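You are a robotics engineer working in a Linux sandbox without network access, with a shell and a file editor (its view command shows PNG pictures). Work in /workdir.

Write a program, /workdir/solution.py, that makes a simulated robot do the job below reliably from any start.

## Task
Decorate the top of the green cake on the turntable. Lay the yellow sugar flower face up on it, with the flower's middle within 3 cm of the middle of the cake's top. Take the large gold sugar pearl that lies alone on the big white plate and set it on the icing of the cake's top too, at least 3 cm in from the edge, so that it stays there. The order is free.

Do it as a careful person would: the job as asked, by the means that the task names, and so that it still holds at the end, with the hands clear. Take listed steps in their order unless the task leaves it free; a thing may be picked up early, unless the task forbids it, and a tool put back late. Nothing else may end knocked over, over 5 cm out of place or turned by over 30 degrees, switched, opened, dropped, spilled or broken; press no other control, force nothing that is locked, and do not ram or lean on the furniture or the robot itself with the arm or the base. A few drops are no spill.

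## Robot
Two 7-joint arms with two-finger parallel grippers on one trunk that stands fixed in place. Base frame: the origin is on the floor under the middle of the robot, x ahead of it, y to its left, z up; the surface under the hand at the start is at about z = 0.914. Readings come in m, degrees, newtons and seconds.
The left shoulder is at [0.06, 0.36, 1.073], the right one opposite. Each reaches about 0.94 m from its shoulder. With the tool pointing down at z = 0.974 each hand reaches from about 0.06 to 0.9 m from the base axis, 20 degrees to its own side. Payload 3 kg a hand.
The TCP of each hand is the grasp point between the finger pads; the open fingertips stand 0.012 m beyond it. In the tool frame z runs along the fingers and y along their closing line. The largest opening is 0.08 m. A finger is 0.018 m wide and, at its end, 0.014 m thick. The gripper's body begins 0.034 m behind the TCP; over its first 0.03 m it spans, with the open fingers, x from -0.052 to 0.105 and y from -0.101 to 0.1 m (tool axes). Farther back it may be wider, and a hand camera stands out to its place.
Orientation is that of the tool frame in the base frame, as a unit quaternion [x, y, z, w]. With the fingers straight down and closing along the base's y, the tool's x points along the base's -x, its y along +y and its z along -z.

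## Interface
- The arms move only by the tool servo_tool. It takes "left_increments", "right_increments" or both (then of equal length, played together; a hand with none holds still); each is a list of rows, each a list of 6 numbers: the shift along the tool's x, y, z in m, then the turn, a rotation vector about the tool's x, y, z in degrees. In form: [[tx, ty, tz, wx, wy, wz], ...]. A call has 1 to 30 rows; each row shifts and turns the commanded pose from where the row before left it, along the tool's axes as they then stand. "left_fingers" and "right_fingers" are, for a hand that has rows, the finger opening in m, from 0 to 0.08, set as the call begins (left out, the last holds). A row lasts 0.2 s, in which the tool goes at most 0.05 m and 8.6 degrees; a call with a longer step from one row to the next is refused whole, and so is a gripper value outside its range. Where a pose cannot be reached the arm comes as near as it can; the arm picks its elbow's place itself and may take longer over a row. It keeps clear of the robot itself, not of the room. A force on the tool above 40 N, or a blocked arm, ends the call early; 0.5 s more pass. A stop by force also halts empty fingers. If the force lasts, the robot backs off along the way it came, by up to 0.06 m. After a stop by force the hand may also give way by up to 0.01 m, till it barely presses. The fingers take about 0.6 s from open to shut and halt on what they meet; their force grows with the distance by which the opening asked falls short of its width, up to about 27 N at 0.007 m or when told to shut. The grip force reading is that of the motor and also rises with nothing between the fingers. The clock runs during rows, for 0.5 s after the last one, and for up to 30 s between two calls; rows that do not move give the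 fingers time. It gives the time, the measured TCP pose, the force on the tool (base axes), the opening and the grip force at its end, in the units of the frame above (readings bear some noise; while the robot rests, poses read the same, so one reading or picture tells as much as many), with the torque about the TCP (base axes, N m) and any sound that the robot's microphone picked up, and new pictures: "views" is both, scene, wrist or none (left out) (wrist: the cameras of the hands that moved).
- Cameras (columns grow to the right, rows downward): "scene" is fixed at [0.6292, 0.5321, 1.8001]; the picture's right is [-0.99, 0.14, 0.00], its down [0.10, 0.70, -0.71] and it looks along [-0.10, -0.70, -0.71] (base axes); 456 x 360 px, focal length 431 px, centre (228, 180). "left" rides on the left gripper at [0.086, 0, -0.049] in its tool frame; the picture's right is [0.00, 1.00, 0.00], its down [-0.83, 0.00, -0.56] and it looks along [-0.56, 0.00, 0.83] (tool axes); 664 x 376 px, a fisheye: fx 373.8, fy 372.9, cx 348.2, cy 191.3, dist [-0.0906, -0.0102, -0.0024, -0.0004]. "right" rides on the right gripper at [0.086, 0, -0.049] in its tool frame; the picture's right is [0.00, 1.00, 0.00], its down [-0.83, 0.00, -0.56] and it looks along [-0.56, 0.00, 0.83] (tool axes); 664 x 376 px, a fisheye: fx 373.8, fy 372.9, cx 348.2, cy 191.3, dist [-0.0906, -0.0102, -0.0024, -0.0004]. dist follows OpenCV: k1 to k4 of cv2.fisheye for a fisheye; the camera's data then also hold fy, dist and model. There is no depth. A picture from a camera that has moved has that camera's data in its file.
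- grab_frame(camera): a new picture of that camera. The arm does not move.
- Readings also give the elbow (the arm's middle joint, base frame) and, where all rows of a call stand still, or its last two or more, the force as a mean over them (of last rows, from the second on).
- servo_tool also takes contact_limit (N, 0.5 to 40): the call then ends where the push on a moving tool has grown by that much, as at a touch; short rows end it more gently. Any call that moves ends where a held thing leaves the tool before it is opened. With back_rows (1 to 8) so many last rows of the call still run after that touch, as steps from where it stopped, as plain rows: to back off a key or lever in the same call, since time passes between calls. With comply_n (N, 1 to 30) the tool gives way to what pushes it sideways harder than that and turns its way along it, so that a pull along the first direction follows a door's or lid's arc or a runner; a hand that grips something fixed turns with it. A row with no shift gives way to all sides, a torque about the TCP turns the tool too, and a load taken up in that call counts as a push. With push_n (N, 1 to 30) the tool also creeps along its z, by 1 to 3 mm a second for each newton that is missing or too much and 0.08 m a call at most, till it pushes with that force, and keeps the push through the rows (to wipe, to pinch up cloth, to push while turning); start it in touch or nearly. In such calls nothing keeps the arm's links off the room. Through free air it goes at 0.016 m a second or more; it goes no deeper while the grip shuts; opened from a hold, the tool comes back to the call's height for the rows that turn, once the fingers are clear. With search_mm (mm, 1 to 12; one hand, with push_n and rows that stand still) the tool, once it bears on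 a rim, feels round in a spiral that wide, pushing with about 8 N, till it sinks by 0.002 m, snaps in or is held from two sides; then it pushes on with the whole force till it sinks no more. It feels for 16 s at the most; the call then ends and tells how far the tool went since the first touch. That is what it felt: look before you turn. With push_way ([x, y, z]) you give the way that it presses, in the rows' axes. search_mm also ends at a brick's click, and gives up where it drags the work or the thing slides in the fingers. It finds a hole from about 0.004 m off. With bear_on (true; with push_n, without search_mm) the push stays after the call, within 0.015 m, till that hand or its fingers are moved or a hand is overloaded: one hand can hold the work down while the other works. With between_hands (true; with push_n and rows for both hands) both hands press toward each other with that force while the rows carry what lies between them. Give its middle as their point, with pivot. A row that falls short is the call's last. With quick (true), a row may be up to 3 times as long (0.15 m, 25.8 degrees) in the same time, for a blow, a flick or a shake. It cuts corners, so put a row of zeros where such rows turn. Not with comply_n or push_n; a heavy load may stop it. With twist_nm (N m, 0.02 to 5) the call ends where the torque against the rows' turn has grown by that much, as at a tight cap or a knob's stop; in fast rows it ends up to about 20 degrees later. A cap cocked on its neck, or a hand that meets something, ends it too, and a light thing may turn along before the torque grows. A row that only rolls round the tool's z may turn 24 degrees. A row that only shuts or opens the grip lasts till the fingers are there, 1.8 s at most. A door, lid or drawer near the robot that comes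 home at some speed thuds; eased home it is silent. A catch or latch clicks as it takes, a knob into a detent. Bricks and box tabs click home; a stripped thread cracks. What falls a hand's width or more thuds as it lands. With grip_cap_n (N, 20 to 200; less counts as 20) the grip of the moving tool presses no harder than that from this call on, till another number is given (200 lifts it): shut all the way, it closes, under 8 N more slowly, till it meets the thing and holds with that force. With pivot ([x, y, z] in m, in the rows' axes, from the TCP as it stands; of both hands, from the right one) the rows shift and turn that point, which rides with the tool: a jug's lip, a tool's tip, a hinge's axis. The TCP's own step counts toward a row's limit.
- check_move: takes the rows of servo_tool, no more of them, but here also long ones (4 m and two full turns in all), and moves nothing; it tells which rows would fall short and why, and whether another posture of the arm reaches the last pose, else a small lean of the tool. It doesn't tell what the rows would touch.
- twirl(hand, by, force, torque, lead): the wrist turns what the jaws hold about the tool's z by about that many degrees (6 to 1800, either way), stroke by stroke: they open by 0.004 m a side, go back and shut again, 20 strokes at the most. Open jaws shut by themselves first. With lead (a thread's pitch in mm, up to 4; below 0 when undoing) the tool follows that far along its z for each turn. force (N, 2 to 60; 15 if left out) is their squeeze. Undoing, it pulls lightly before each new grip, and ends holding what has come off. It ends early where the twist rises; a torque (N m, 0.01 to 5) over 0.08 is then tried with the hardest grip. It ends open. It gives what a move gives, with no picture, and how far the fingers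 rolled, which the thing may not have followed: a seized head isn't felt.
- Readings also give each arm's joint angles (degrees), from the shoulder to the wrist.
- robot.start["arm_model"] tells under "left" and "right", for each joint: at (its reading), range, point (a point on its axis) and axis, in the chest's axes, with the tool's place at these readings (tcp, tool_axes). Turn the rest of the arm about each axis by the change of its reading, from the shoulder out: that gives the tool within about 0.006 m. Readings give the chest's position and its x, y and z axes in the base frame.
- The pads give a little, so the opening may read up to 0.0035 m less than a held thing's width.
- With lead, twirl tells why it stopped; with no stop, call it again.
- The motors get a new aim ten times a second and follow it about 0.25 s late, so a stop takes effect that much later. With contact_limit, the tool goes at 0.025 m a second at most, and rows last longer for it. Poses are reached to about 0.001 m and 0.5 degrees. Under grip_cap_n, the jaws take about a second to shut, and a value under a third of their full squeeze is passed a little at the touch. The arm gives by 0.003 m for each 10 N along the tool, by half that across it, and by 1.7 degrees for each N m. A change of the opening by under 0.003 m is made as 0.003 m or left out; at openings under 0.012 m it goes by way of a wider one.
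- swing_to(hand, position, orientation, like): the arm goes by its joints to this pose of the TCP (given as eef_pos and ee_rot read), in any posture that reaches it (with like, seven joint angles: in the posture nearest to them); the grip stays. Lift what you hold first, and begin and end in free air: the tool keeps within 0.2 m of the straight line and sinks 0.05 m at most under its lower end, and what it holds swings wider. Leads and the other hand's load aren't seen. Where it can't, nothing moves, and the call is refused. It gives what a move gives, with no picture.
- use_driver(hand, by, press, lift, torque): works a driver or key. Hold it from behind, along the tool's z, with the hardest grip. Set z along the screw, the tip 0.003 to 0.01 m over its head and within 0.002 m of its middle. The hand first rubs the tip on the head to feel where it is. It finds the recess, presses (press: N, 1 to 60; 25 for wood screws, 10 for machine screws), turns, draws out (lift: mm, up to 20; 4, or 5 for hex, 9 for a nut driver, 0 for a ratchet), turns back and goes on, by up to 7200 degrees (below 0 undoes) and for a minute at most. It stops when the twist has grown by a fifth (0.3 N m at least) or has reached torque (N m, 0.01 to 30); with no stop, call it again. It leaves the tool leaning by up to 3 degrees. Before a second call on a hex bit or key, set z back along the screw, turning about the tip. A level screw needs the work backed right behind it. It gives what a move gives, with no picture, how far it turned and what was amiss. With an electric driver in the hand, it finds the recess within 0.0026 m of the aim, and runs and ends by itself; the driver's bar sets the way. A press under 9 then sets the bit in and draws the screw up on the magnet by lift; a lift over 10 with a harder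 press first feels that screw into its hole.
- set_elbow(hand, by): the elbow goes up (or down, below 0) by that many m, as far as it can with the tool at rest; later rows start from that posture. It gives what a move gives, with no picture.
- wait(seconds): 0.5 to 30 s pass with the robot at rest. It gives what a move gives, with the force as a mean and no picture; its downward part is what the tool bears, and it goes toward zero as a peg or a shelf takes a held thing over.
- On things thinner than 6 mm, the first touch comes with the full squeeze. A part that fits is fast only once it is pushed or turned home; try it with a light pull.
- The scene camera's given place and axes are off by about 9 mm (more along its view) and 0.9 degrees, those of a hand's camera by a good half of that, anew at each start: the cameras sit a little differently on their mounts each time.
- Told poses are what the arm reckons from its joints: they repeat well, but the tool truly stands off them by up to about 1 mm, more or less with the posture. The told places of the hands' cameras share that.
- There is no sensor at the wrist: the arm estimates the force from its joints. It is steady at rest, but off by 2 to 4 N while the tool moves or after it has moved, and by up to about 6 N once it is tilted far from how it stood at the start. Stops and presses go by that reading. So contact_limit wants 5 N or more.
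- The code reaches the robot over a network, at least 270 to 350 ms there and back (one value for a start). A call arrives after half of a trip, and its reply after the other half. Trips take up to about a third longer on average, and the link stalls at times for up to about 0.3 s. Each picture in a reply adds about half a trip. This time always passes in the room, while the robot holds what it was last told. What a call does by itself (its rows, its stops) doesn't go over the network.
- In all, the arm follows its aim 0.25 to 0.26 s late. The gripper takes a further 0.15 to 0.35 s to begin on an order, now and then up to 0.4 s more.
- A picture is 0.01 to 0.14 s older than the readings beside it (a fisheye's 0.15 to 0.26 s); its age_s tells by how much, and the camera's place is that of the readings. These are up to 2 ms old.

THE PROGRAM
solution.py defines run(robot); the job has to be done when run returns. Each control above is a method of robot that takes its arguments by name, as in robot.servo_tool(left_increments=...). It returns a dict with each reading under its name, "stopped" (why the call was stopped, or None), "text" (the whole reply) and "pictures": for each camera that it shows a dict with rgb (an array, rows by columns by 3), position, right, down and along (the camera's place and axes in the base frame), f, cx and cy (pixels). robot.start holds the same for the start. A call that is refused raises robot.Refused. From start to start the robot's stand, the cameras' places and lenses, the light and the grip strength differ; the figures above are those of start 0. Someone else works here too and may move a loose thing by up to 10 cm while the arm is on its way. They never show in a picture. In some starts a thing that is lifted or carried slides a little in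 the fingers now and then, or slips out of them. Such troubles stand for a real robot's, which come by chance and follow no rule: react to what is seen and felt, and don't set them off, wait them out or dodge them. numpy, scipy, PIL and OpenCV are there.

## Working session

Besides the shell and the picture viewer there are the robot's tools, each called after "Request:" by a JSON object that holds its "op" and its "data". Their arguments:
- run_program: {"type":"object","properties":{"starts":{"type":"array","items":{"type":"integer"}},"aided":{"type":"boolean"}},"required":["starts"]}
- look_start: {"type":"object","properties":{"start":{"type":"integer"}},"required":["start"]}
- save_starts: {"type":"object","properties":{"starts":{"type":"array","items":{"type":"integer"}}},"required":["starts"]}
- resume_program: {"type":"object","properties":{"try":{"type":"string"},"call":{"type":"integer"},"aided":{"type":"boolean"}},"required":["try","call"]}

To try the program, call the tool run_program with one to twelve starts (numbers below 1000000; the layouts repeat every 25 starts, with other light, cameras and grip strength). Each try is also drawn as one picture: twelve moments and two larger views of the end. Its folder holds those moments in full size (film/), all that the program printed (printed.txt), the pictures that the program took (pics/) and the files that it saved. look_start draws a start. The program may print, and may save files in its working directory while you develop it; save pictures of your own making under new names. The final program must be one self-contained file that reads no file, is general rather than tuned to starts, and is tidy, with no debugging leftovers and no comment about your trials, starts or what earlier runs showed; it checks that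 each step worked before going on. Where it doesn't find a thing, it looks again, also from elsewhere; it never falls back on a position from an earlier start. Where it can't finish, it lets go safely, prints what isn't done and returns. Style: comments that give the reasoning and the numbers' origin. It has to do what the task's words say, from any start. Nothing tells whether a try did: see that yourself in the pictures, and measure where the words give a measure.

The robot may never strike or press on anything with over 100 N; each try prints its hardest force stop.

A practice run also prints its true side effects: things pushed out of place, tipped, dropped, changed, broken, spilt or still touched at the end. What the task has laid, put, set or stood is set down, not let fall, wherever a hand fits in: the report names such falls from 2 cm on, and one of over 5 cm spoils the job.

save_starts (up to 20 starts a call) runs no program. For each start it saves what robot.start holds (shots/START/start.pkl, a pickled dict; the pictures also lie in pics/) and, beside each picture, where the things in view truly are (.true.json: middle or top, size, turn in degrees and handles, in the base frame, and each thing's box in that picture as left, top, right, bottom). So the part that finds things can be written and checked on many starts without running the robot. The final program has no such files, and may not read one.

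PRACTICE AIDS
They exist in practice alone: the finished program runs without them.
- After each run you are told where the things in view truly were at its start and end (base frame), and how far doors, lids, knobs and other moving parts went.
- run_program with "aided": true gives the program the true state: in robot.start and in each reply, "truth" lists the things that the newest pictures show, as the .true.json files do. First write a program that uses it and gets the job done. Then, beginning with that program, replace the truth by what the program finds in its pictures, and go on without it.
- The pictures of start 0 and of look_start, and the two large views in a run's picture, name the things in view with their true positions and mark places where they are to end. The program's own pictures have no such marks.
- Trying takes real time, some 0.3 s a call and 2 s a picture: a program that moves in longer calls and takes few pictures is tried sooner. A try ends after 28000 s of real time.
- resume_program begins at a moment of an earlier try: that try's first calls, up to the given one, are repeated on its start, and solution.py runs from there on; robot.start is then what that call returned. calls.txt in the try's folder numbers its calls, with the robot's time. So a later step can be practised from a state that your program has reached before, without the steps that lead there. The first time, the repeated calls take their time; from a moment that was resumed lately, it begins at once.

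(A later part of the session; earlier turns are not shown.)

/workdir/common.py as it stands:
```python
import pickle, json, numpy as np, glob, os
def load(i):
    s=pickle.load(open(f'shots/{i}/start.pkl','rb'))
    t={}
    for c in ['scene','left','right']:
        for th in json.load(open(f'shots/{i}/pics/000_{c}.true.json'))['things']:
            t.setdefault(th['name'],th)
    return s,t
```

View /tmp/m_scene_0.png

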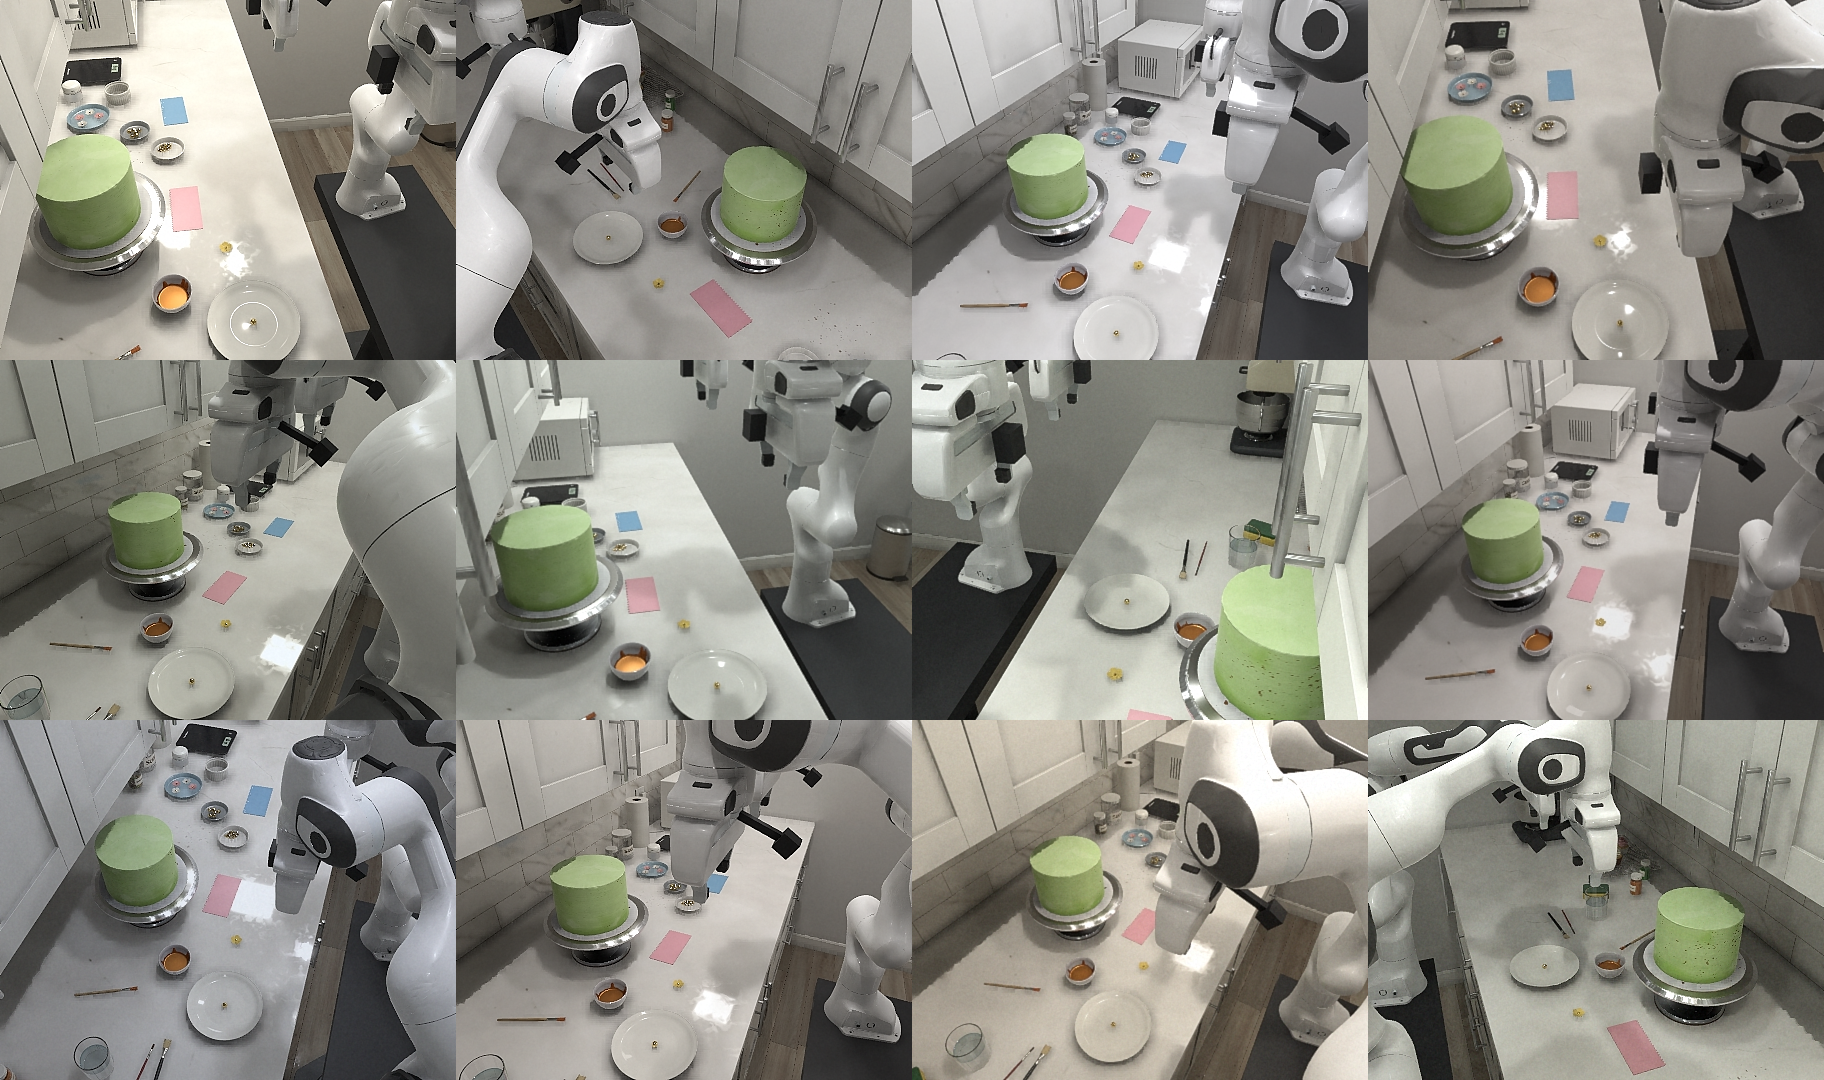

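View /tmp/m_left_0.png

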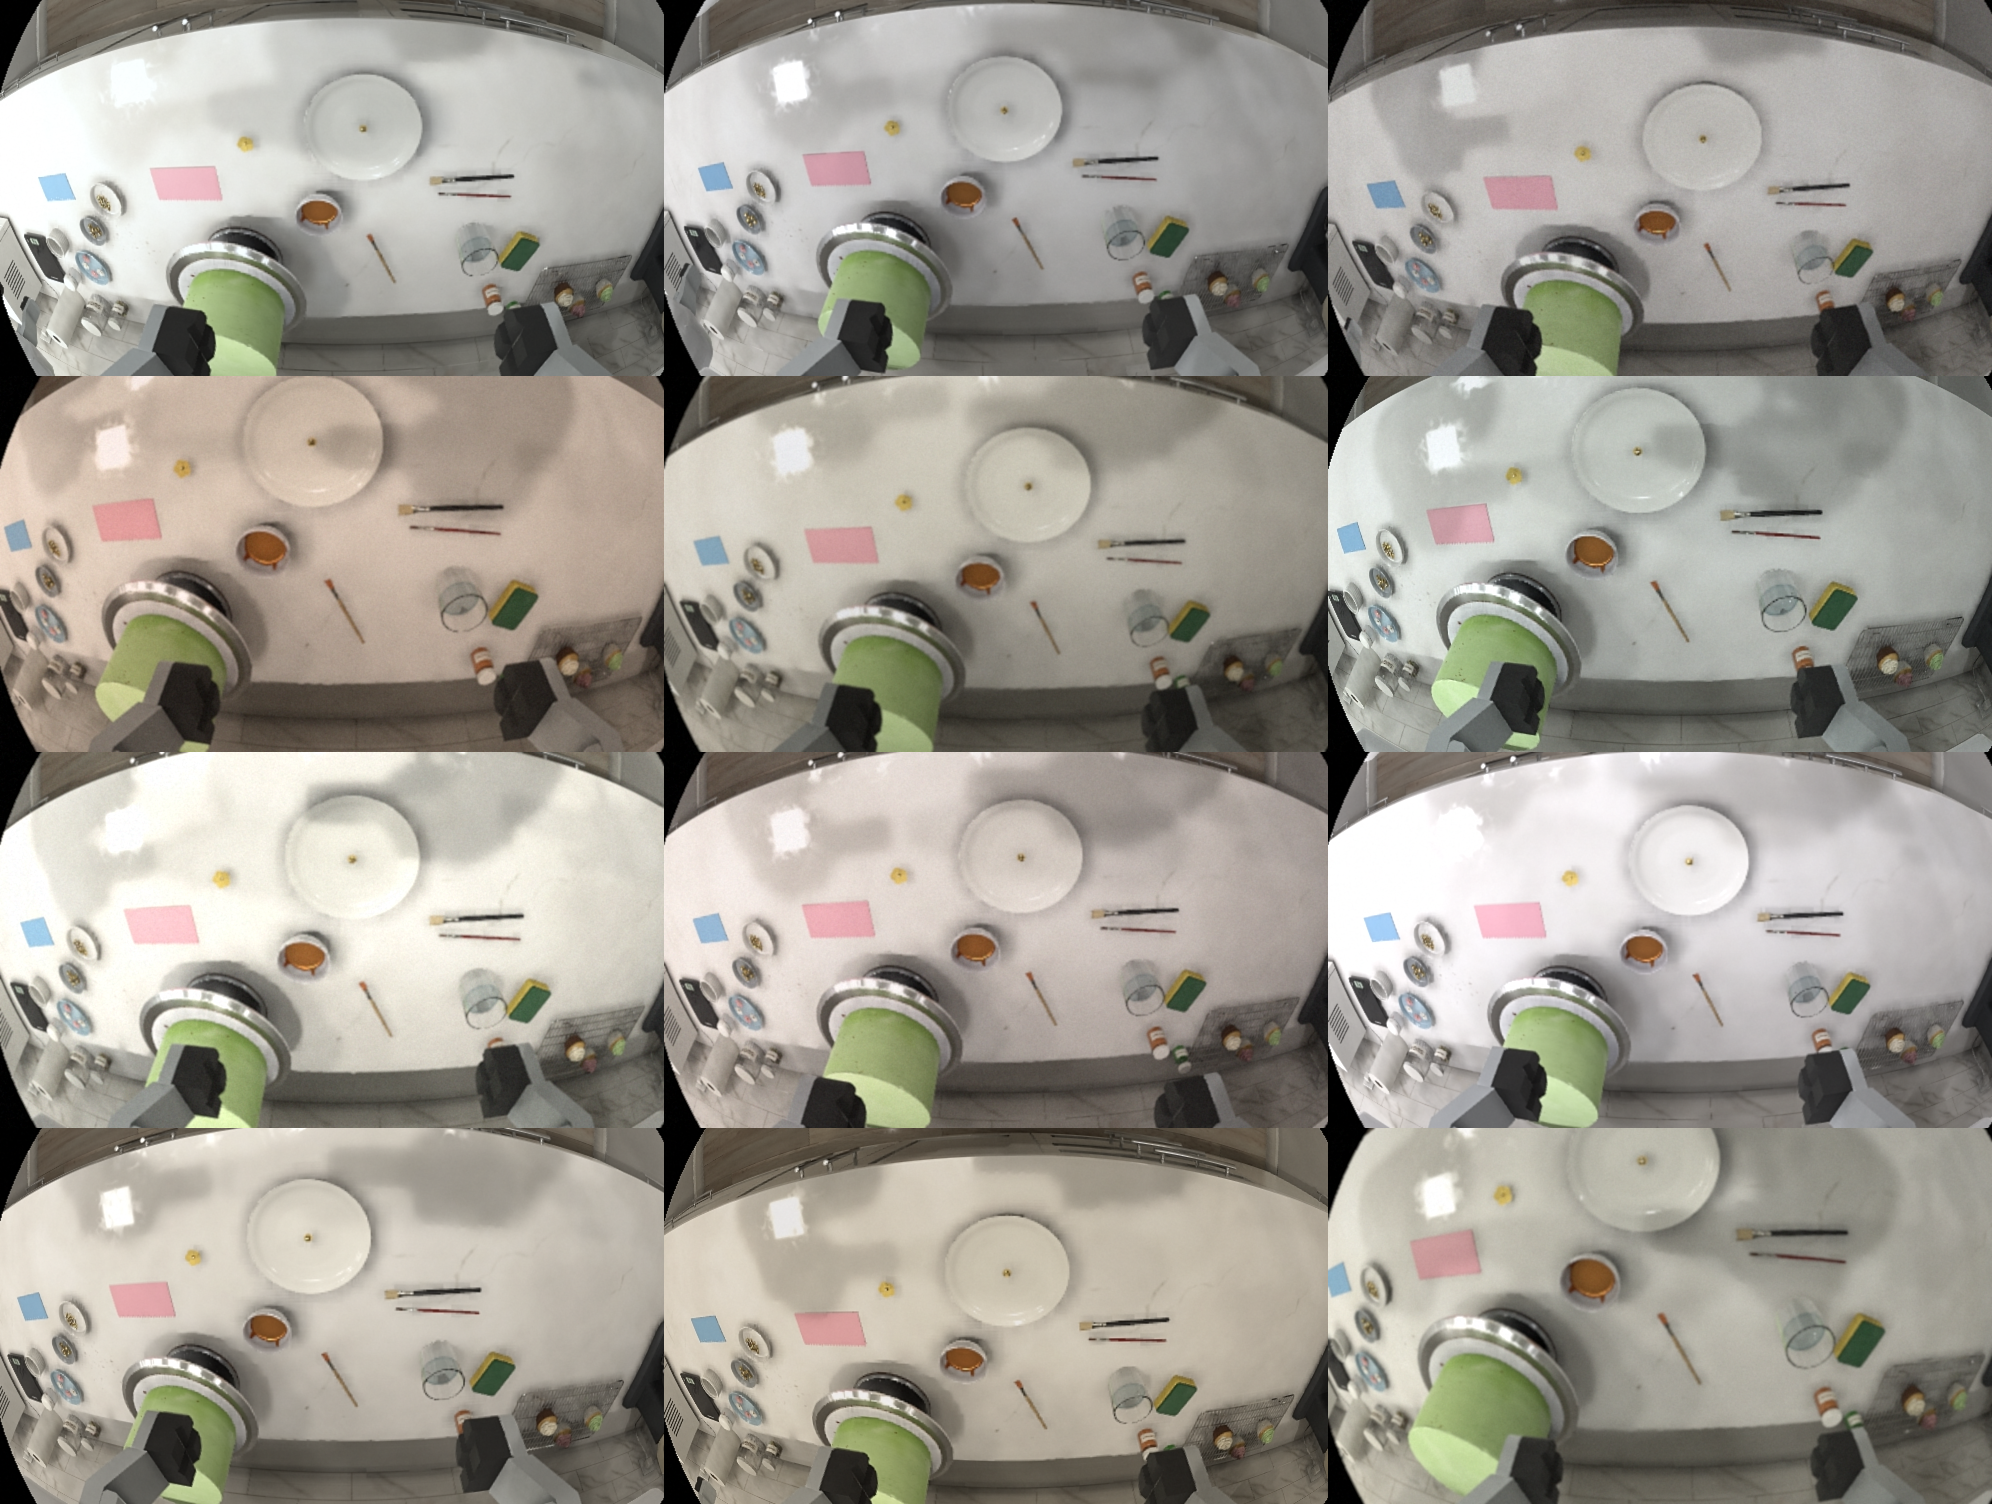

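View /tmp/m_scene_1.png

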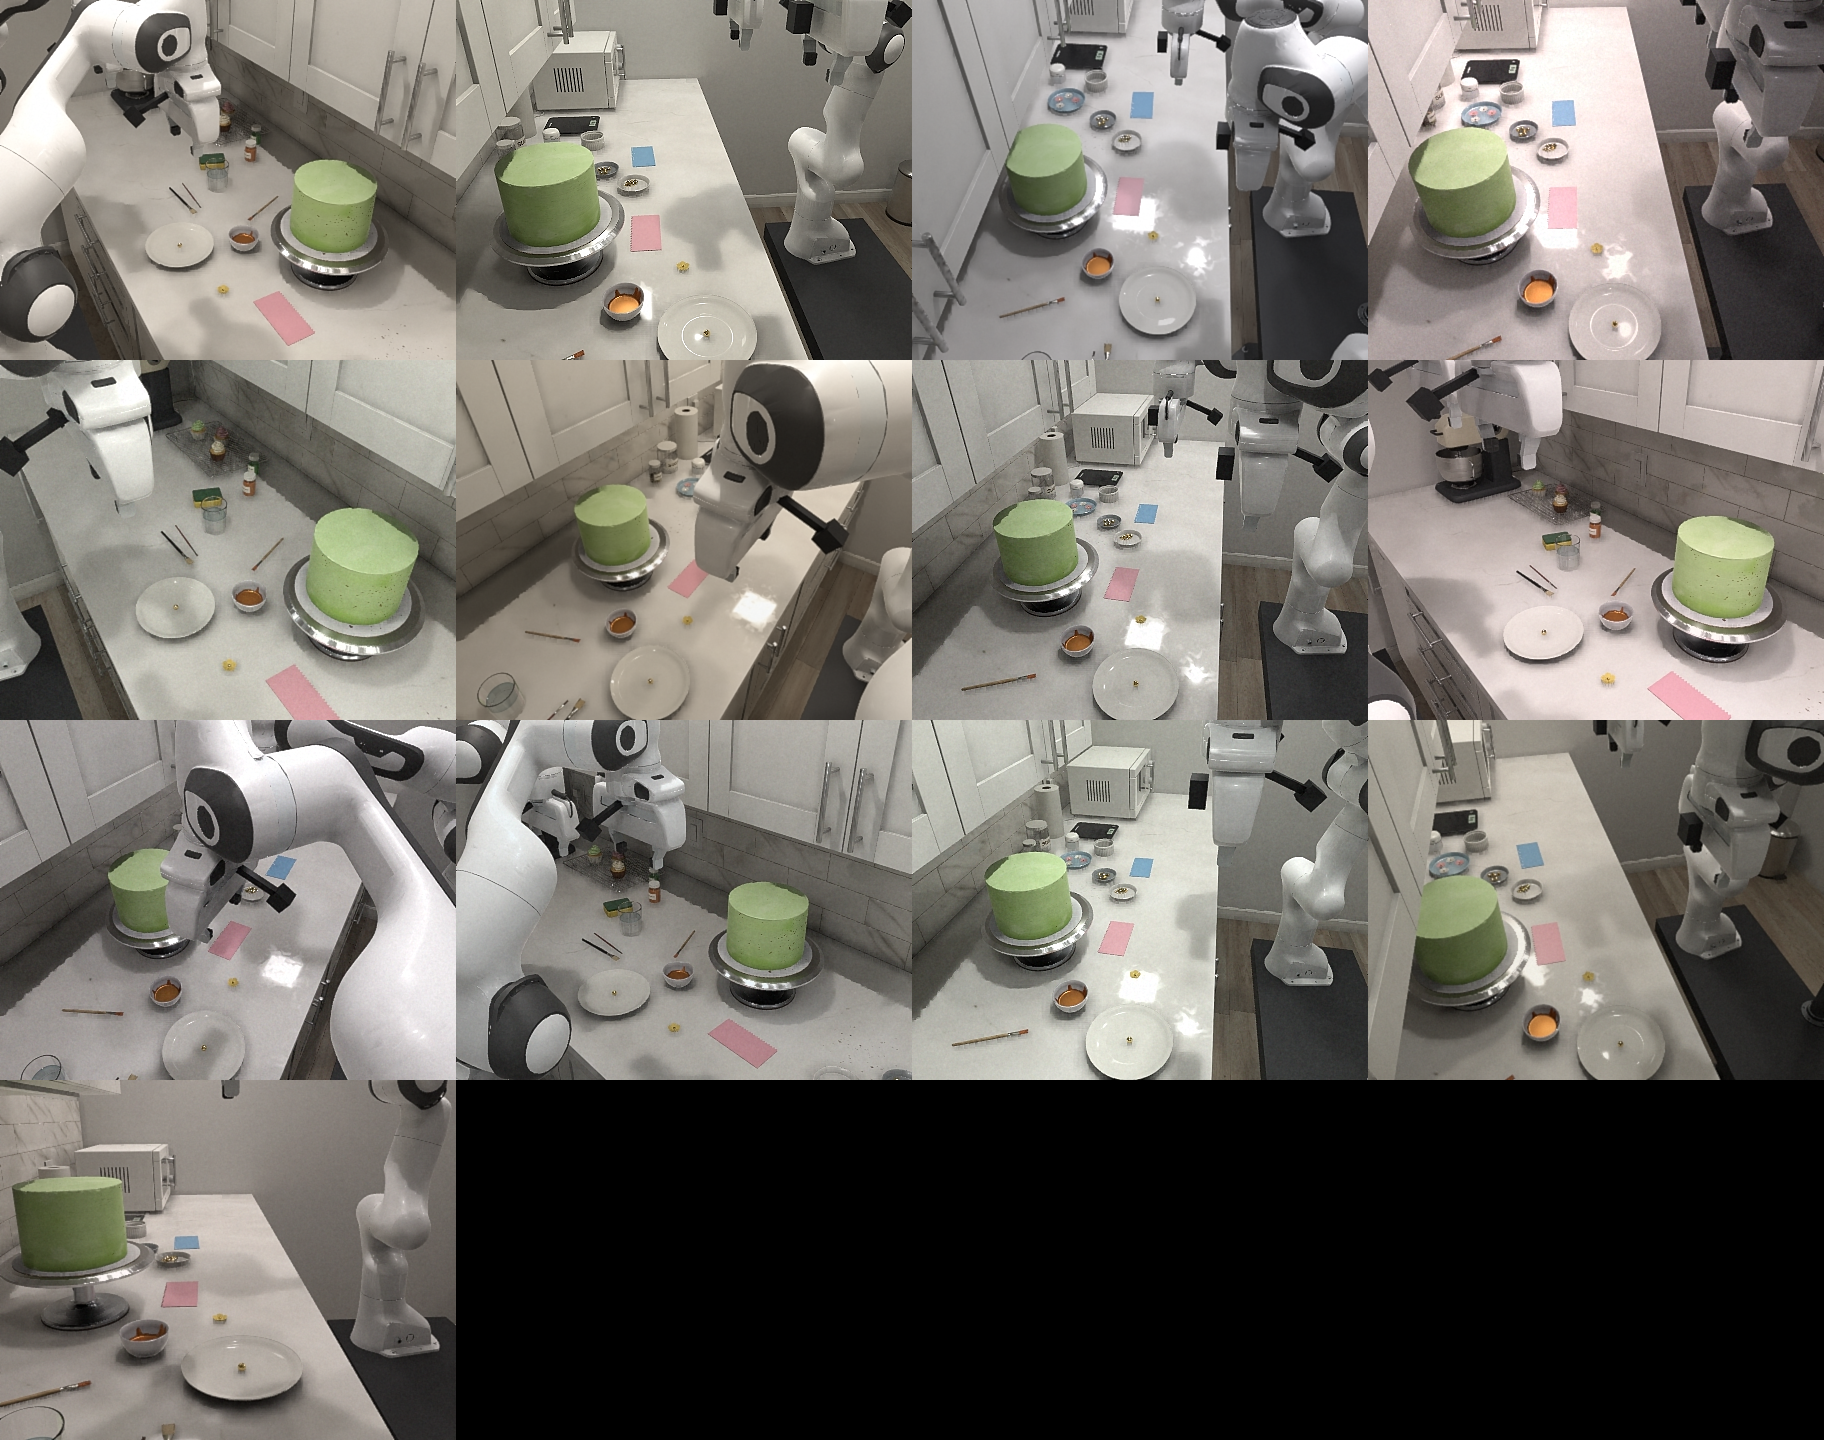

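View /tmp/m_right_0.png

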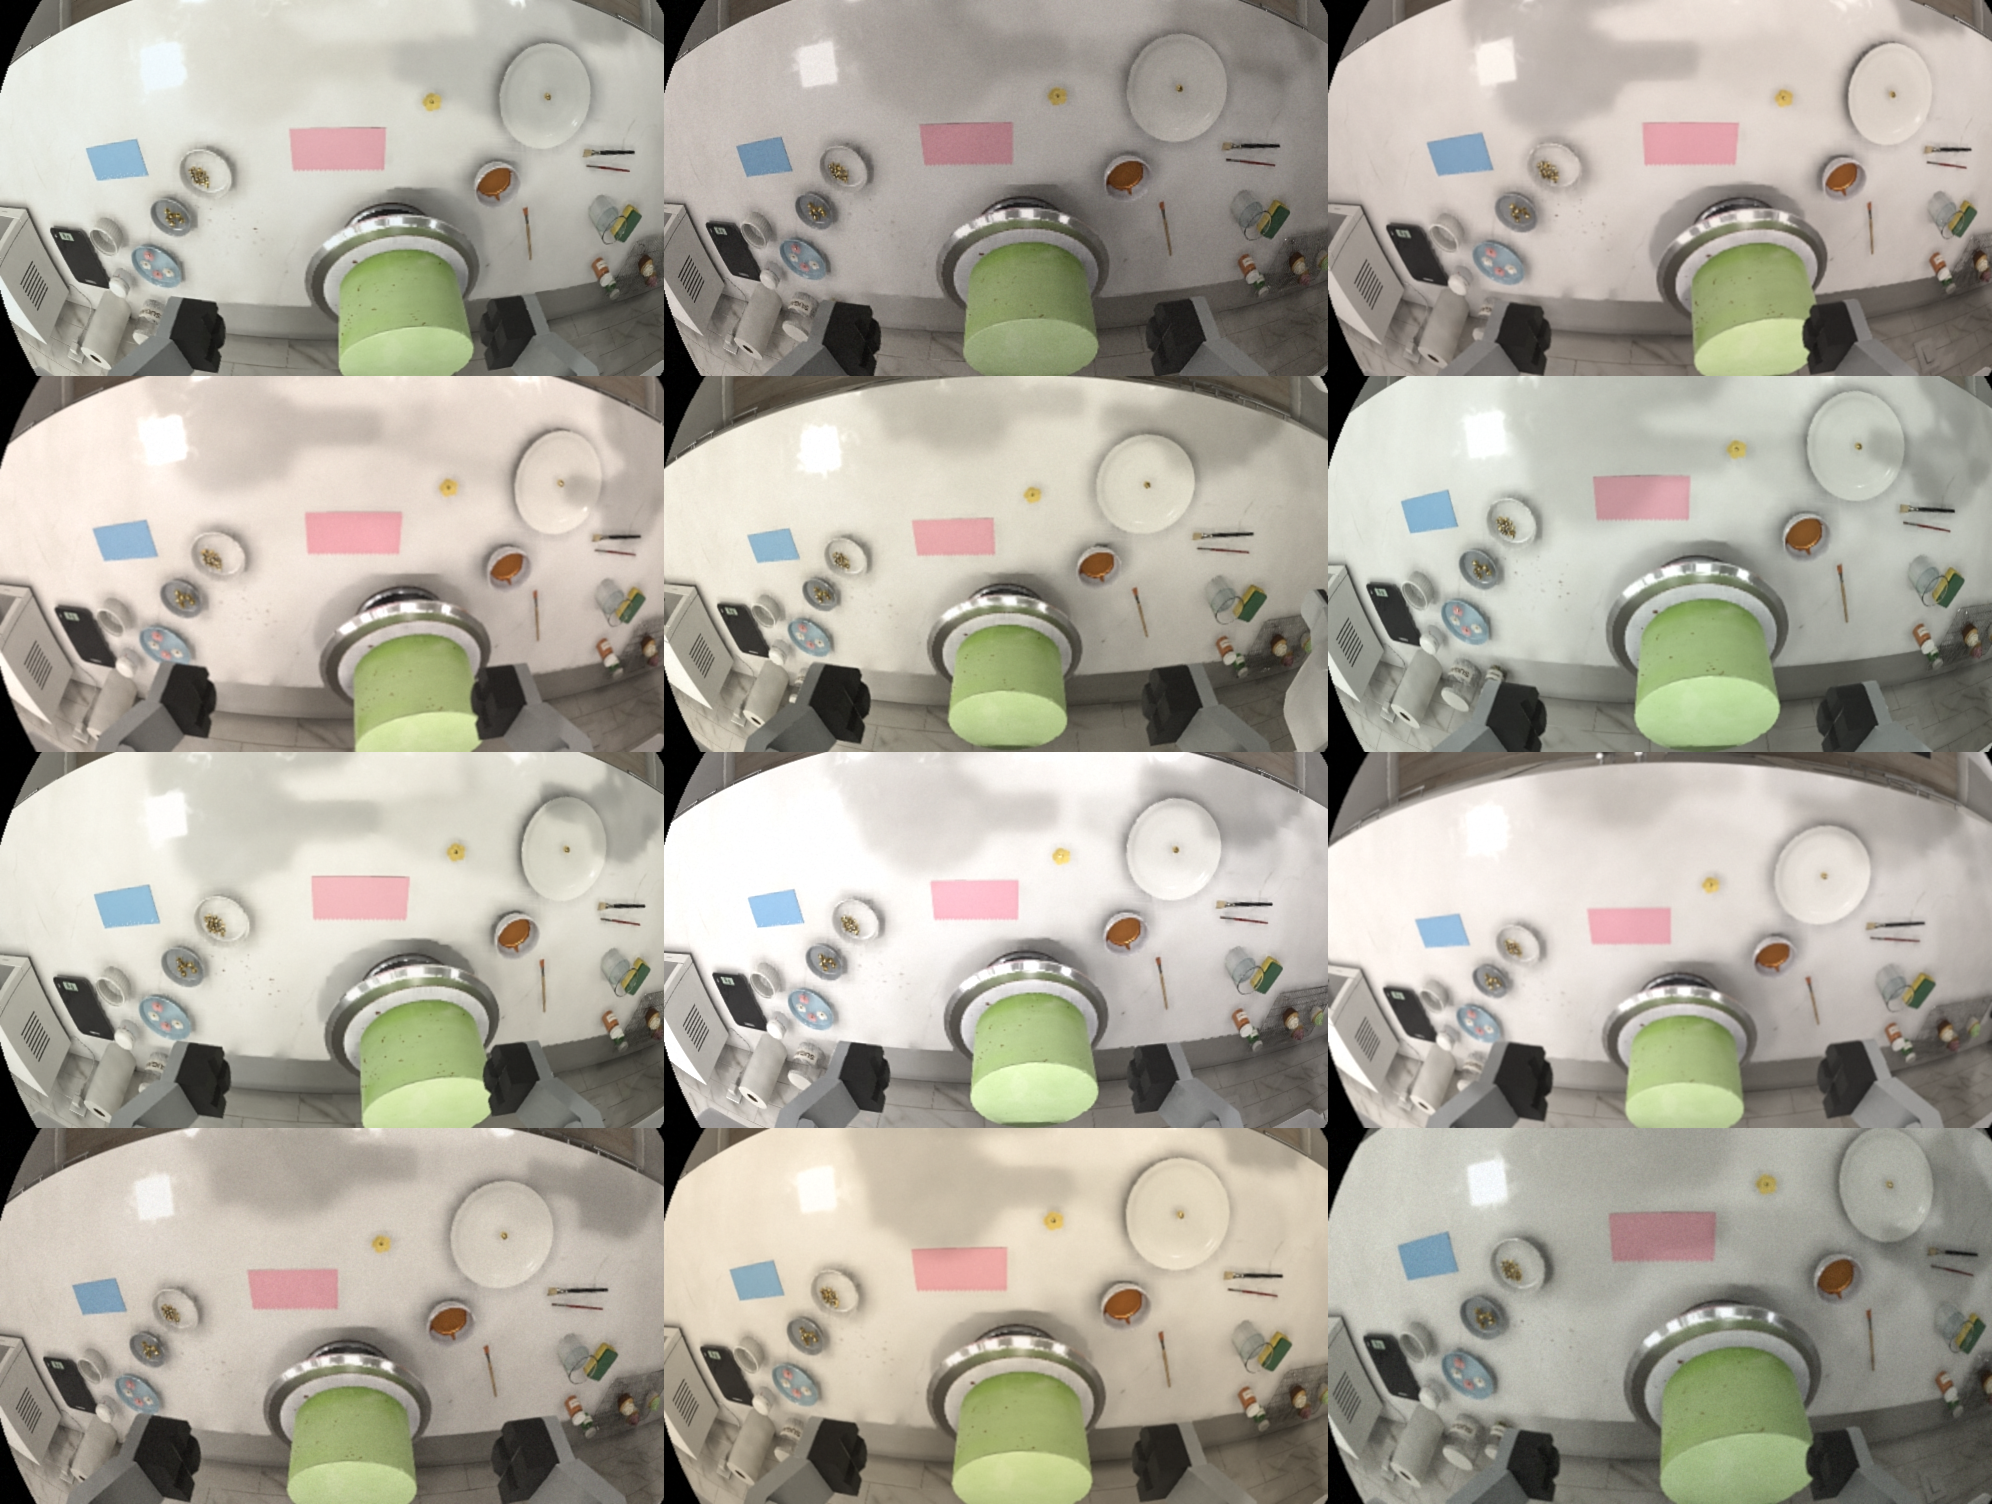

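```bash
cd /workdir; cat >> common.py <<'E'
import cv2
def proj(cam,P):
    P=np.atleast_2d(np.asarray(P,float))-np.asarray(cam['position'])
    x=P@cam['right'];y=P@cam['down'];z=P@cam['along']
    if cam.get('model')=='fisheye':
        r=np.hypot(x,y);th=np.arctan2(r,z);k=cam['dist']
        td=th*(1+k[0]*th**2+k[1]*th**4+k[2]*th**6+k[3]*th**8)
        s=td/np.maximum(r,1e-9)
        return np.c_[cam['cx']+cam['f']*x*s,cam['cy']+cam['fy']*y*s]
    return np.c_[cam['cx']+cam['f']*x/z,cam['cy']+cam['f']*y/z]
def ray(cam,uv):
    uv=np.atleast_2d(np.asarray(uv,float))
    x=(uv[:,0]-cam['cx'])/cam['f'];y=(uv[:,1]-cam['cy'])/cam.get('fy',cam['f'])
    if cam.get('model')=='fisheye':
        td=np.hypot(x,y);th=td.copy();k=cam['dist']
        for _ in range(20):
            f=th*(1+k[0]*th**2+k[1]*th**4+k[2]*th**6+k[3]*th**8)-td
            d=1+3*k[0]*th**2+5*k[1]*th**4+7*k[2]*th**6+9*k[3]*th**8
            th=th-f/d
        s=np.sin(th)/np.maximum(td,1e-9)
        d=np.c_[x*s,y*s,np.cos(th)]
    else: d=np.c_[x,y,np.ones(len(x))]
    d=d@np.array([cam['right'],cam['down'],cam['along']])
    return d/np.linalg.norm(d,axis=1,keepdims=True)
def hit(cam,uv,z,ax=2):
    d=ray(cam,uv);p=np.asarray(cam['position']);return p+d*((z-p[ax])/d[:,ax])[:,None]
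E
python3 -c "
from common import *
ims=[]
for i in [21,11,4,24]:
    s,t=load(i);c=s['pictures']['scene'];im=cv2.resize(c['rgb'][...,::-1],None,fx=2,fy=2,interpolation=cv2.INTER_CUBIC)
    for u in range(0,456,50): cv2.line(im,(2*u,0),(2*u,8),(0,0,255));cv2.putText(im,str(u),(2*u,20),0,0.4,(0,0,255))
    for v in range(0,360,50): cv2.line(im,(0,2*v),(8,2*v),(0,0,255));cv2.putText(im,str(v),(10,2*v),0,0.4,(0,0,255))
    ims.append(im)
cv2.imwrite('/tmp/a.png',np.vstack([np.hstack(ims[:2]),np.hstack(ims[2:])]))
"
```

```text
(no output)
```

View /tmp/a.png

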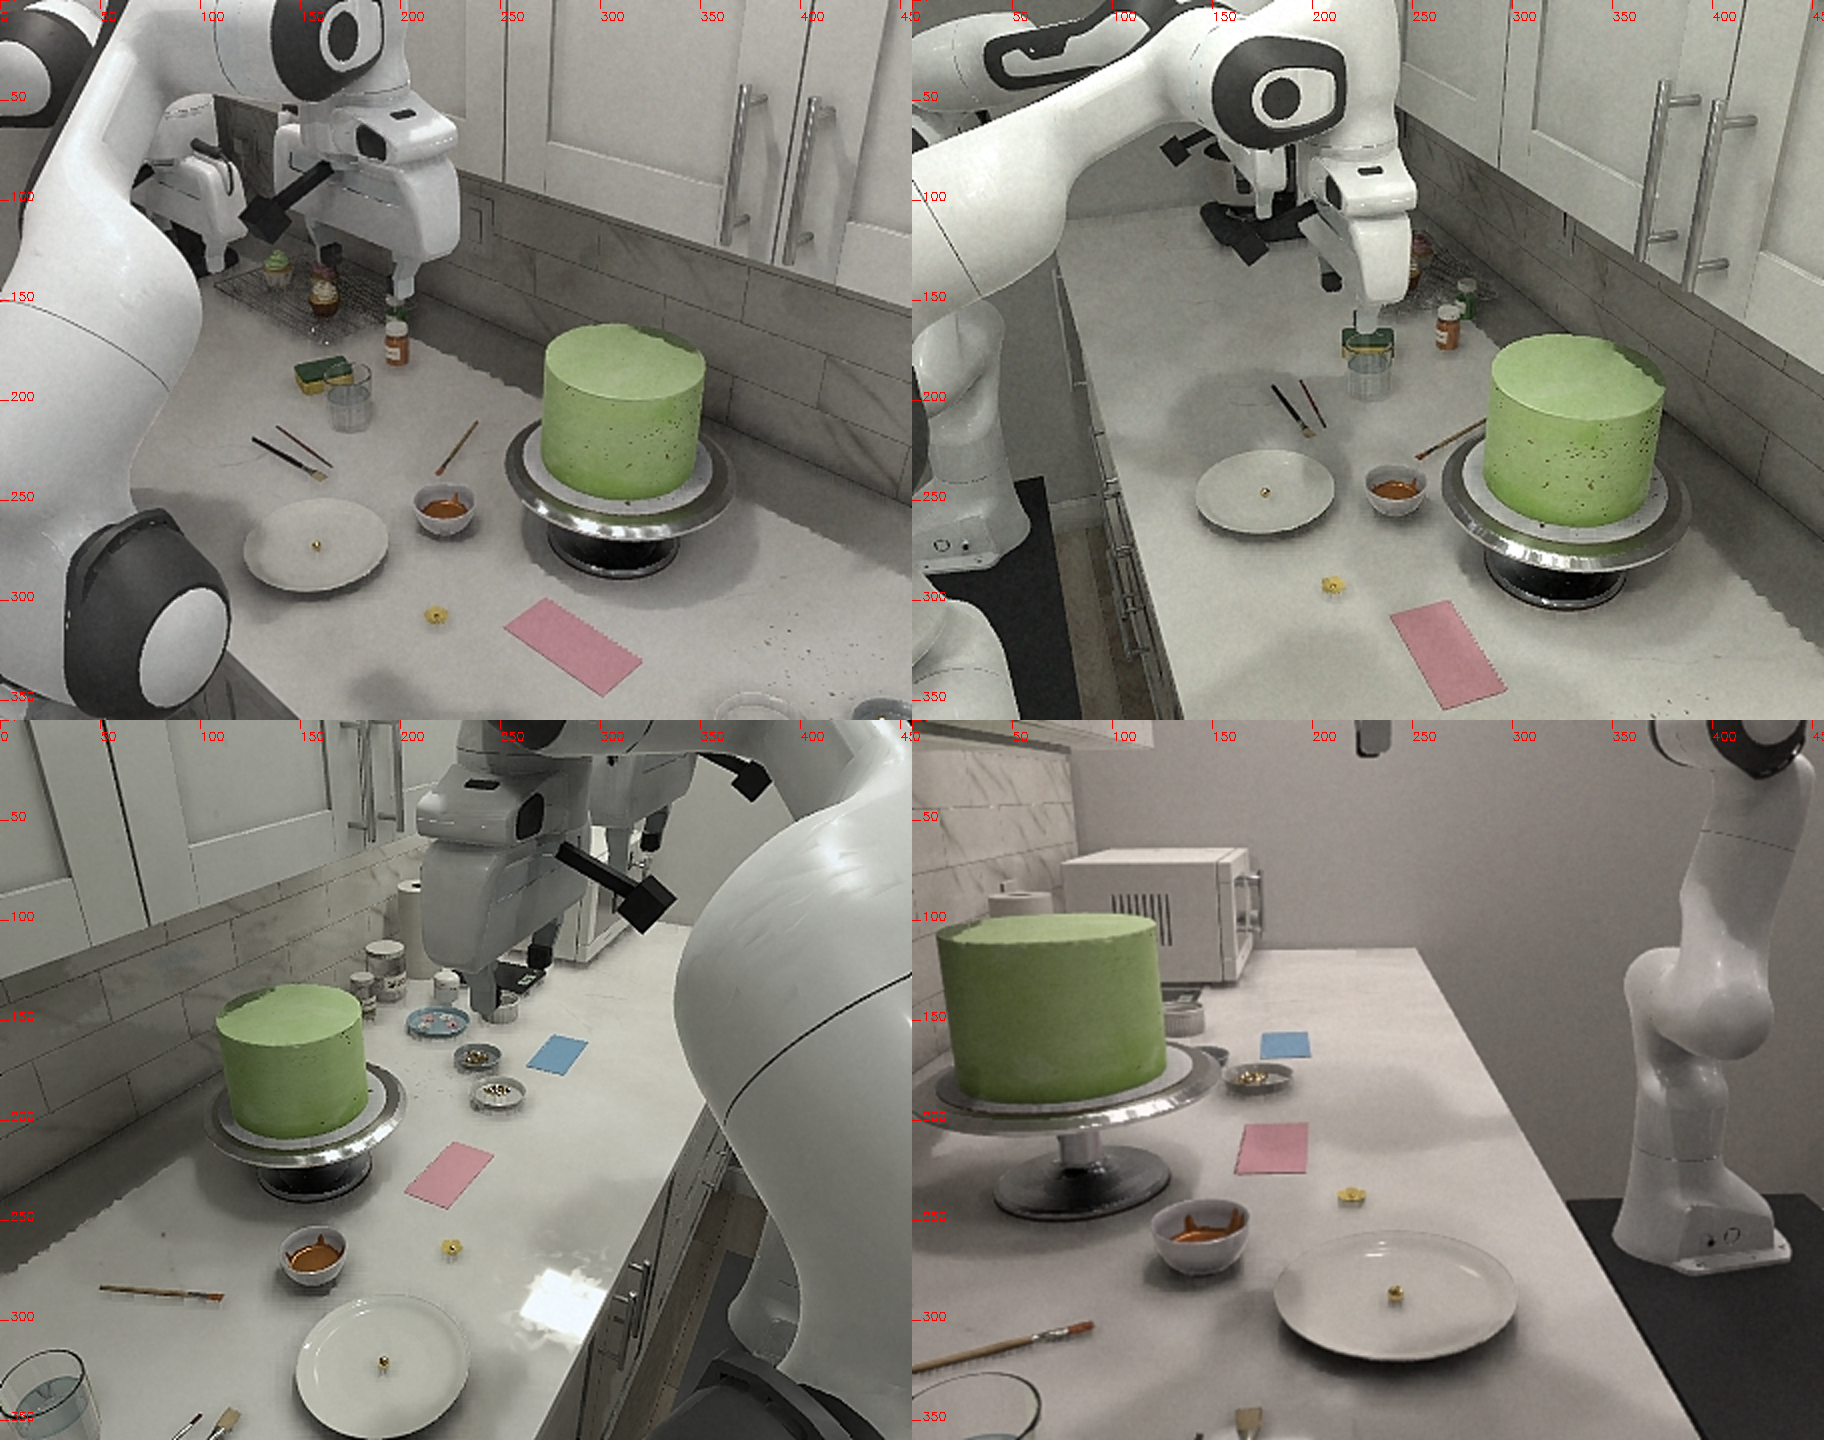

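```bash
cd /workdir; python3 -c "
from common import *
def tri(obs):
    A=np.zeros((3,3));b=np.zeros(3);L=[]
    for i,uv in obs:
        s,t=load(i);c=s['pictures']['scene'];d=ray(c,uv)[0];p=c['position']-np.r_[t['cake top']['top'][:2],0]
        M=np.eye(3)-np.outer(d,d);A+=M;b+=M@p;L.append((M,p))
    x=np.linalg.solve(A,b);return x.round(3),[round(np.linalg.norm(M@(x-p)),3) for M,p in L]
print('gap',tri([(21,(252.5,91.5)),(11,(295,81)),(4,(75,102.5))]))
print('h1',tri([(21,(362.5,122.5)),(11,(364,131)),(4,(186,61))]))
print('h2',tri([(21,(393.5,132.5)),(11,(388,146)),(4,(200,55))]))
print('h1top',tri([(21,(372,43)),(11,(375,41))]))
"
```

```text
gap (array([-0.021,  0.212,  1.386]), [np.float64(0.02), np.float64(0.014), np.float64(0.007)])
h1 (array([-0.056, -0.142,  1.405]), [np.float64(0.011), np.float64(0.003), np.float64(0.008)])
h2 (array([-0.055, -0.215,  1.406]), [np.float64(0.012), np.float64(0.002), np.float64(0.01)])
h1top (array([-0.055, -0.136,  1.569]), [np.float64(0.008), np.float64(0.008)])
```

```bash
cd /workdir; mkdir -p dev; cat > dev/base.py <<'E'
import numpy as np, pickle, cv2
from scipy.spatial.transform import Rotation as Rot
DOWN=np.diag([-1.0,1.0,-1.0])
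def ori(lean=0,yaw=0,roll=0):
    return Rot.from_euler('z',yaw,degrees=True).as_matrix()@Rot.from_euler('y',-lean,degrees=True).as_matrix()@DOWN@Rot.from_euler('z',roll,degrees=True).as_matrix()
class B:
    def __init__(s,robot):
        s.r=robot;s.last=robot.start;s.n=0;s.log=[]
    def pose(s,h):
        return np.array(s.last[h+'_eef_pos']),Rot.from_quat(s.last[h+'_ee_rot']).as_matrix()
    def rows(s,h,p1,R1,step=0.04,ang=7):
        p0,R0=s.pose(h);p1=np.array(p1,float)
        if R1 is None:R1=R0
        rv=Rot.from_matrix(R0.T@R1).as_rotvec()
        n=max(1,int(np.ceil(max(np.linalg.norm(p1-p0)/step,np.degrees(np.linalg.norm(rv))/ang))))
        out=[]
        for i in range(n):
            Ri=R0@Rot.from_rotvec(rv*i/n).as_matrix()
            out.append([*map(float,Ri.T@(p1-p0)/n),*map(float,np.degrees(rv/n))])
        return out
    def go(s,h,p,R=None,step=0.04,ang=7,fingers=None,**kw):
        rows=s.rows(h,p,R,step,ang)
        for i in range(0,len(rows),30):
            a={h+'_increments':rows[i:i+30]}
            if fingers is not None:a[h+'_fingers']=fingers
            s.last=s.r.servo_tool(**a,**kw)
            if s.last['stopped']:break
        p2,R2=s.pose(h)
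        print(h,'to',np.round(p,4),'err',np.round((p2-p)*1000,1),'ang',None if R is None else round(np.degrees(Rot.from_matrix(R2.T@R).magnitude()),2),s.last['stopped'],'F',s.last[h+'_ft_force'],'w',s.last[h+'_width'],s.last[h+'_grasp_force'],'j',s.last[h+'_joint angles'],'t',s.last['clock'])
        return s.last
    def grip(s,h,w,n=1,**kw):
        s.last=s.r.servo_tool(**{h+'_increments':[[0]*6]*n,h+'_fingers':w},**kw)
        print('grip',w,'->',s.last[h+'_width'],s.last[h+'_grasp_force'],s.last[h+'_ft_force'],s.last['stopped'],'t',s.last['clock'])
    def snap(s,c,tag=''):
        r=s.r.grab_frame(camera=c)
        d={k:v for k,v in s.last.items() if k not in('pictures',)}
        s.log.append((tag,c,r['pictures'][c],d,r.get('truth')))
        pickle.dump(s.log,open('log.pkl','wb'))
        s.reply=r
        return r
def truth(r):
    t=r.get('truth');
    if isinstance(t,dict): t=t.get('things',t)
    return {x['name']:x for x in t}
E
cat dev/base.py > solution.py; cat >> solution.py <<'E'
def run(robot):
    b=B(robot)
    print(robot.start['truth'])
    T=truth(robot.start)
    fl=np.array(T['yellow sugar flower']['centre']);ck=np.array(T['cake top']['top']);pe=np.array(T['large gold pearl']['centre'])
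    # left camera looks sideways at right hand
    b.go('left',[0.40,0.25,1.30],ori(0,0))
    b.go('left',[0.45,0.17,1.25],ori(50,-85))
    b.go('right',[0.47,-0.15,1.15],ori(0,0))
    r=b.snap('left','side'); print(r.keys()); print(r['text'])
    b.go('right',[0.47,-0.15,1.15],ori(0,0),fingers=0.03)
    b.snap('left','side'); b.snap('right','f30')
    b.go('right',[0.52,-0.12,1.15],ori(30,0))
    b.snap('left','side30')
    b.go('right',[0.6,-0.147,1.3],ori(40,0),fingers=0.08)
    b.snap('right','cup');b.snap('left','cup');b.snap('scene','cup')
    b.go('right',[0.6,-0.147,1.40],ori(55,0))
    b.snap('right','cup')
    b.go('right',[0.6,-0.247,1.28],ori(65,0))
    b.snap('right','cup')
    b.go('right',[0.55,-0.147,1.3],ori(0,0))
    b.go('left',[0.40,0.45,1.30],ori(0,0))
    b.go('right',fl+[0,0,0.1],ori(0,0))
    b.snap('right','fl')
    b.go('right',fl+[0,0,0.03],ori(0,0))
    b.snap('right','fl')
    b.go('right',fl+[0.07,0,0.04],ori(-20,0))
    b.snap('right','fl')
    b.go('right',fl+[0,0,0.1],ori(0,0))
    b.go('right',pe+[0,0,0.1],ori(0,0))
    b.snap('right','pe')
    b.go('right',pe+[0,0,0.04],ori(0,0))
    b.snap('right','pe');b.snap('scene','pe')
E
```

```text
(no output)
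```

Request:
{"op": "run_program", "data": {"starts": [0], "aided": true}}

```text
start 0: the program ran to its end; ended at 42 s after 31 calls; force stops 0; side effects: none; picture: runs/003_start0/film.png
truly, at the start (base frame, m): yellow sugar flower middle [0.54, -0.1, 0.918], turned -90.0 degrees; cake top top [0.835, -0.147, 1.197], turned -90.0 degrees; large gold pearl middle [0.51, 0.11, 0.927], turned -90.0 degrees
truly, at the end (base frame, m): yellow sugar flower middle [0.491, -0.177, 0.918], turned -106.0 degrees; cake top top [0.835, -0.147, 1.197], turned -90.0 degrees; large gold pearl middle [0.51, 0.11, 0.927], turned -90.0 degrees; side plate middle [0.51, 0.11, 0.924], turned -90.0 degrees; small paint bowl middle [0.678, 0.029, 0.937], turned -90.0 degrees; wide black brush middle [0.614, 0.338, 0.919], turned -86.0 degrees; wooden paint brush bristles middle [0.762, 0.13, 0.918], turned to 0.3 degrees (shut 0.0, open 55.0); fine red brush middle [0.656, 0.348, 0.917], turned -93.0 degrees; wooden paint brush middle [0.841, 0.164, 0.918], turned -156.0 degrees; pink icing comb middle [0.63, -0.25, 0.915], turned -90.0 degrees; cake turntable middle [0.831, -0.155, 0.968], turned -90.0 degrees; cake board middle [0.832, -0.149, 1.045], turned -90.0 degrees; turntable platter middle [0.831, -0.155, 1.037], turned to 0.0 degrees (shut 0.0, open 360.0); green cake middle [0.835, -0.147, 1.122], turned -90.0 degrees
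truly, parts that move: wide black brush bristles turns from 0 (shut) to 55 (open) degrees: 0.4 at the start, 0.4 to 0.4 on the way, 0.4 at the end; turntable platter turns from 0 (shut) to 360 (open) degrees: 0 at the start, 0 to 0 on the way, 0 at the end; wooden paint brush bristles turns from 0 (shut) to 55 (open) degrees: 0.3 at the start, 0.3 to 0.3 on the way, 0.3 at the end; fine red brush bristles turns from 0 (shut) to 55 (open) degrees: 0.3 at the start, 0.3 to 0.3 on the way, 0.3 at the end; third wall cupboard cupboard door turns from 0 (shut) to 94 (open) degrees: 0 at the start, 0 to 0 on the way, 0 at the end
], 'yaw': -90.0, 'tilt': 0, 'foot_top_z': [0.92, 0.934]}]
left to [0.4  0.25 1.3 ] err [-0.3 -0.2  0.3] ang 0.28 None F [1.9, -0.8, -0.2] w 0.0801 0.0 j [29.4, -33.4, -7.6, 116.6, -4.0, 96.7, 22.4] t 1.9
left to [0.45 0.17 1.25] err [0.2 0.3 0. ] ang 0.49 None F [3.4, 3.8, 0.3] w 0.0801 0.0 j [68.1, -50.6, -42.9, 138.6, 9.8, 52.0, -60.6] t 5.6
right to [ 0.47 -0.15  1.15] err [-0.5  0.2  0.2] ang 0.16 None F [0.1, 0.4, 2.3] w 0.0801 0.0 j [9.0, -18.5, 16.1, 125.9, 5.3, 72.1, 22.7] t 7.8
dict_keys(['stopped', 'text', 'taken', 'truth', 'pictures'])
taken
right to [ 0.47 -0.15  1.15] err [1.3 0.2 0.1] ang 0.0 None F [0.1, 1.1, 2.3] w 0.0295 0.0 j [9.0, -18.4, 16.1, 125.8, 5.2, 71.9, 22.6] t 10.0
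right to [ 0.52 -0.12  1.15] err [ 0.2 -0.2  0.2] ang 0.33 None F [-0.8, 0.5, 1.7] w 0.0295 0.1 j [4.7, -21.7, 24.0, 137.1, -9.3, 37.0, 35.6] t 12.9
right to [ 0.6   -0.147  1.3  ] err [-1.1 -0.5  0.9] ang 0.58 None F [0.1, 0.6, 1.1] w 0.0799 0.1 j [1.2, -17.2, 20.4, 116.6, -12.3, 42.4, 29.1] t 15.4
right to [ 0.6   -0.147  1.4  ] err [ 0.3  1.1 -0.5] ang 0.46 None F [-1.0, -1.0, 0.9] w 0.0799 0.2 j [-1.5, -20.0, 21.9, 111.5, -19.0, 36.9, 32.4] t 18.6
right to [ 0.6   -0.247  1.28 ] err [-0.3 -0.4 -0.3] ang 0.53 None F [0.4, -1.1, 0.9] w 0.0799 0.0 j [-14.2, -25.9, 20.0, 139.8, -29.1, -0.5, 38.4] t 20.9
right to [ 0.55  -0.147  1.3  ] err [0.8 0.4 0.7] ang 0.38 None F [0.2, 1.7, 1.7] w 0.0799 0.1 j [11.5, -1.8, 11.7, 86.6, 0.4, 95.4, 23.2] t 24.4
left to [0.4  0.45 1.3 ] err [ 0.2 -0.2 -1.5] ang 0.62 None F [-0.5, 0.3, -0.8] w 0.0801 0.0 j [19.9, -38.2, -21.9, 117.4, -13.0, 98.2, 0.2] t 28.4
right to [ 0.54  -0.1    1.018] err [ 0.2  1.1 -0.6] ang 0.36 None F [0.8, 0.6, 1.7] w 0.0799 0.1 j [14.0, 3.4, 14.6, 122.8, -0.9, 54.2, 29.2] t 31.0
right to [ 0.54  -0.1    0.948] err [0.1 0.3 1. ] ang 0.38 None F [-0.3, 0.9, 1.7] w 0.0799 0.1 j [14.4, 9.2, 14.2, 126.7, -3.6, 44.3, 30.9] t 32.9
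right to [ 0.61  -0.1    0.958] err [ 0.7 -0.7 -0. ] ang 0.5 None F [0.5, 1.9, 2.1] w 0.0799 0.0 j [11.5, 28.3, 13.4, 94.5, 2.2, 75.8, 23.4] t 34.9
right to [ 0.54  -0.1    1.018] err [-0.6  0.1 -0.4] ang 0.54 None F [-0.5, 0.9, 1.3] w 0.0799 0.0 j [13.9, 3.2, 14.8, 122.9, -1.1, 54.3, 29.6] t 37.0
right to [0.51  0.11  1.027] err [-0.2  0.6  0.5] ang 0.43 None F [0.6, 0.4, 0.4] w 0.0799 0.1 j [28.0, 21.1, 21.0, 98.0, -8.8, 62.4, 51.9] t 39.0
right to [0.51  0.11  0.967] err [-0.4 -0.3 -0.7] ang 0.49 None F [0.9, 1.6, 1.3] w 0.0799 0.1 j [28.3, 24.9, 20.2, 101.8, -10.0, 55.1, 52.1] t 41.1
```

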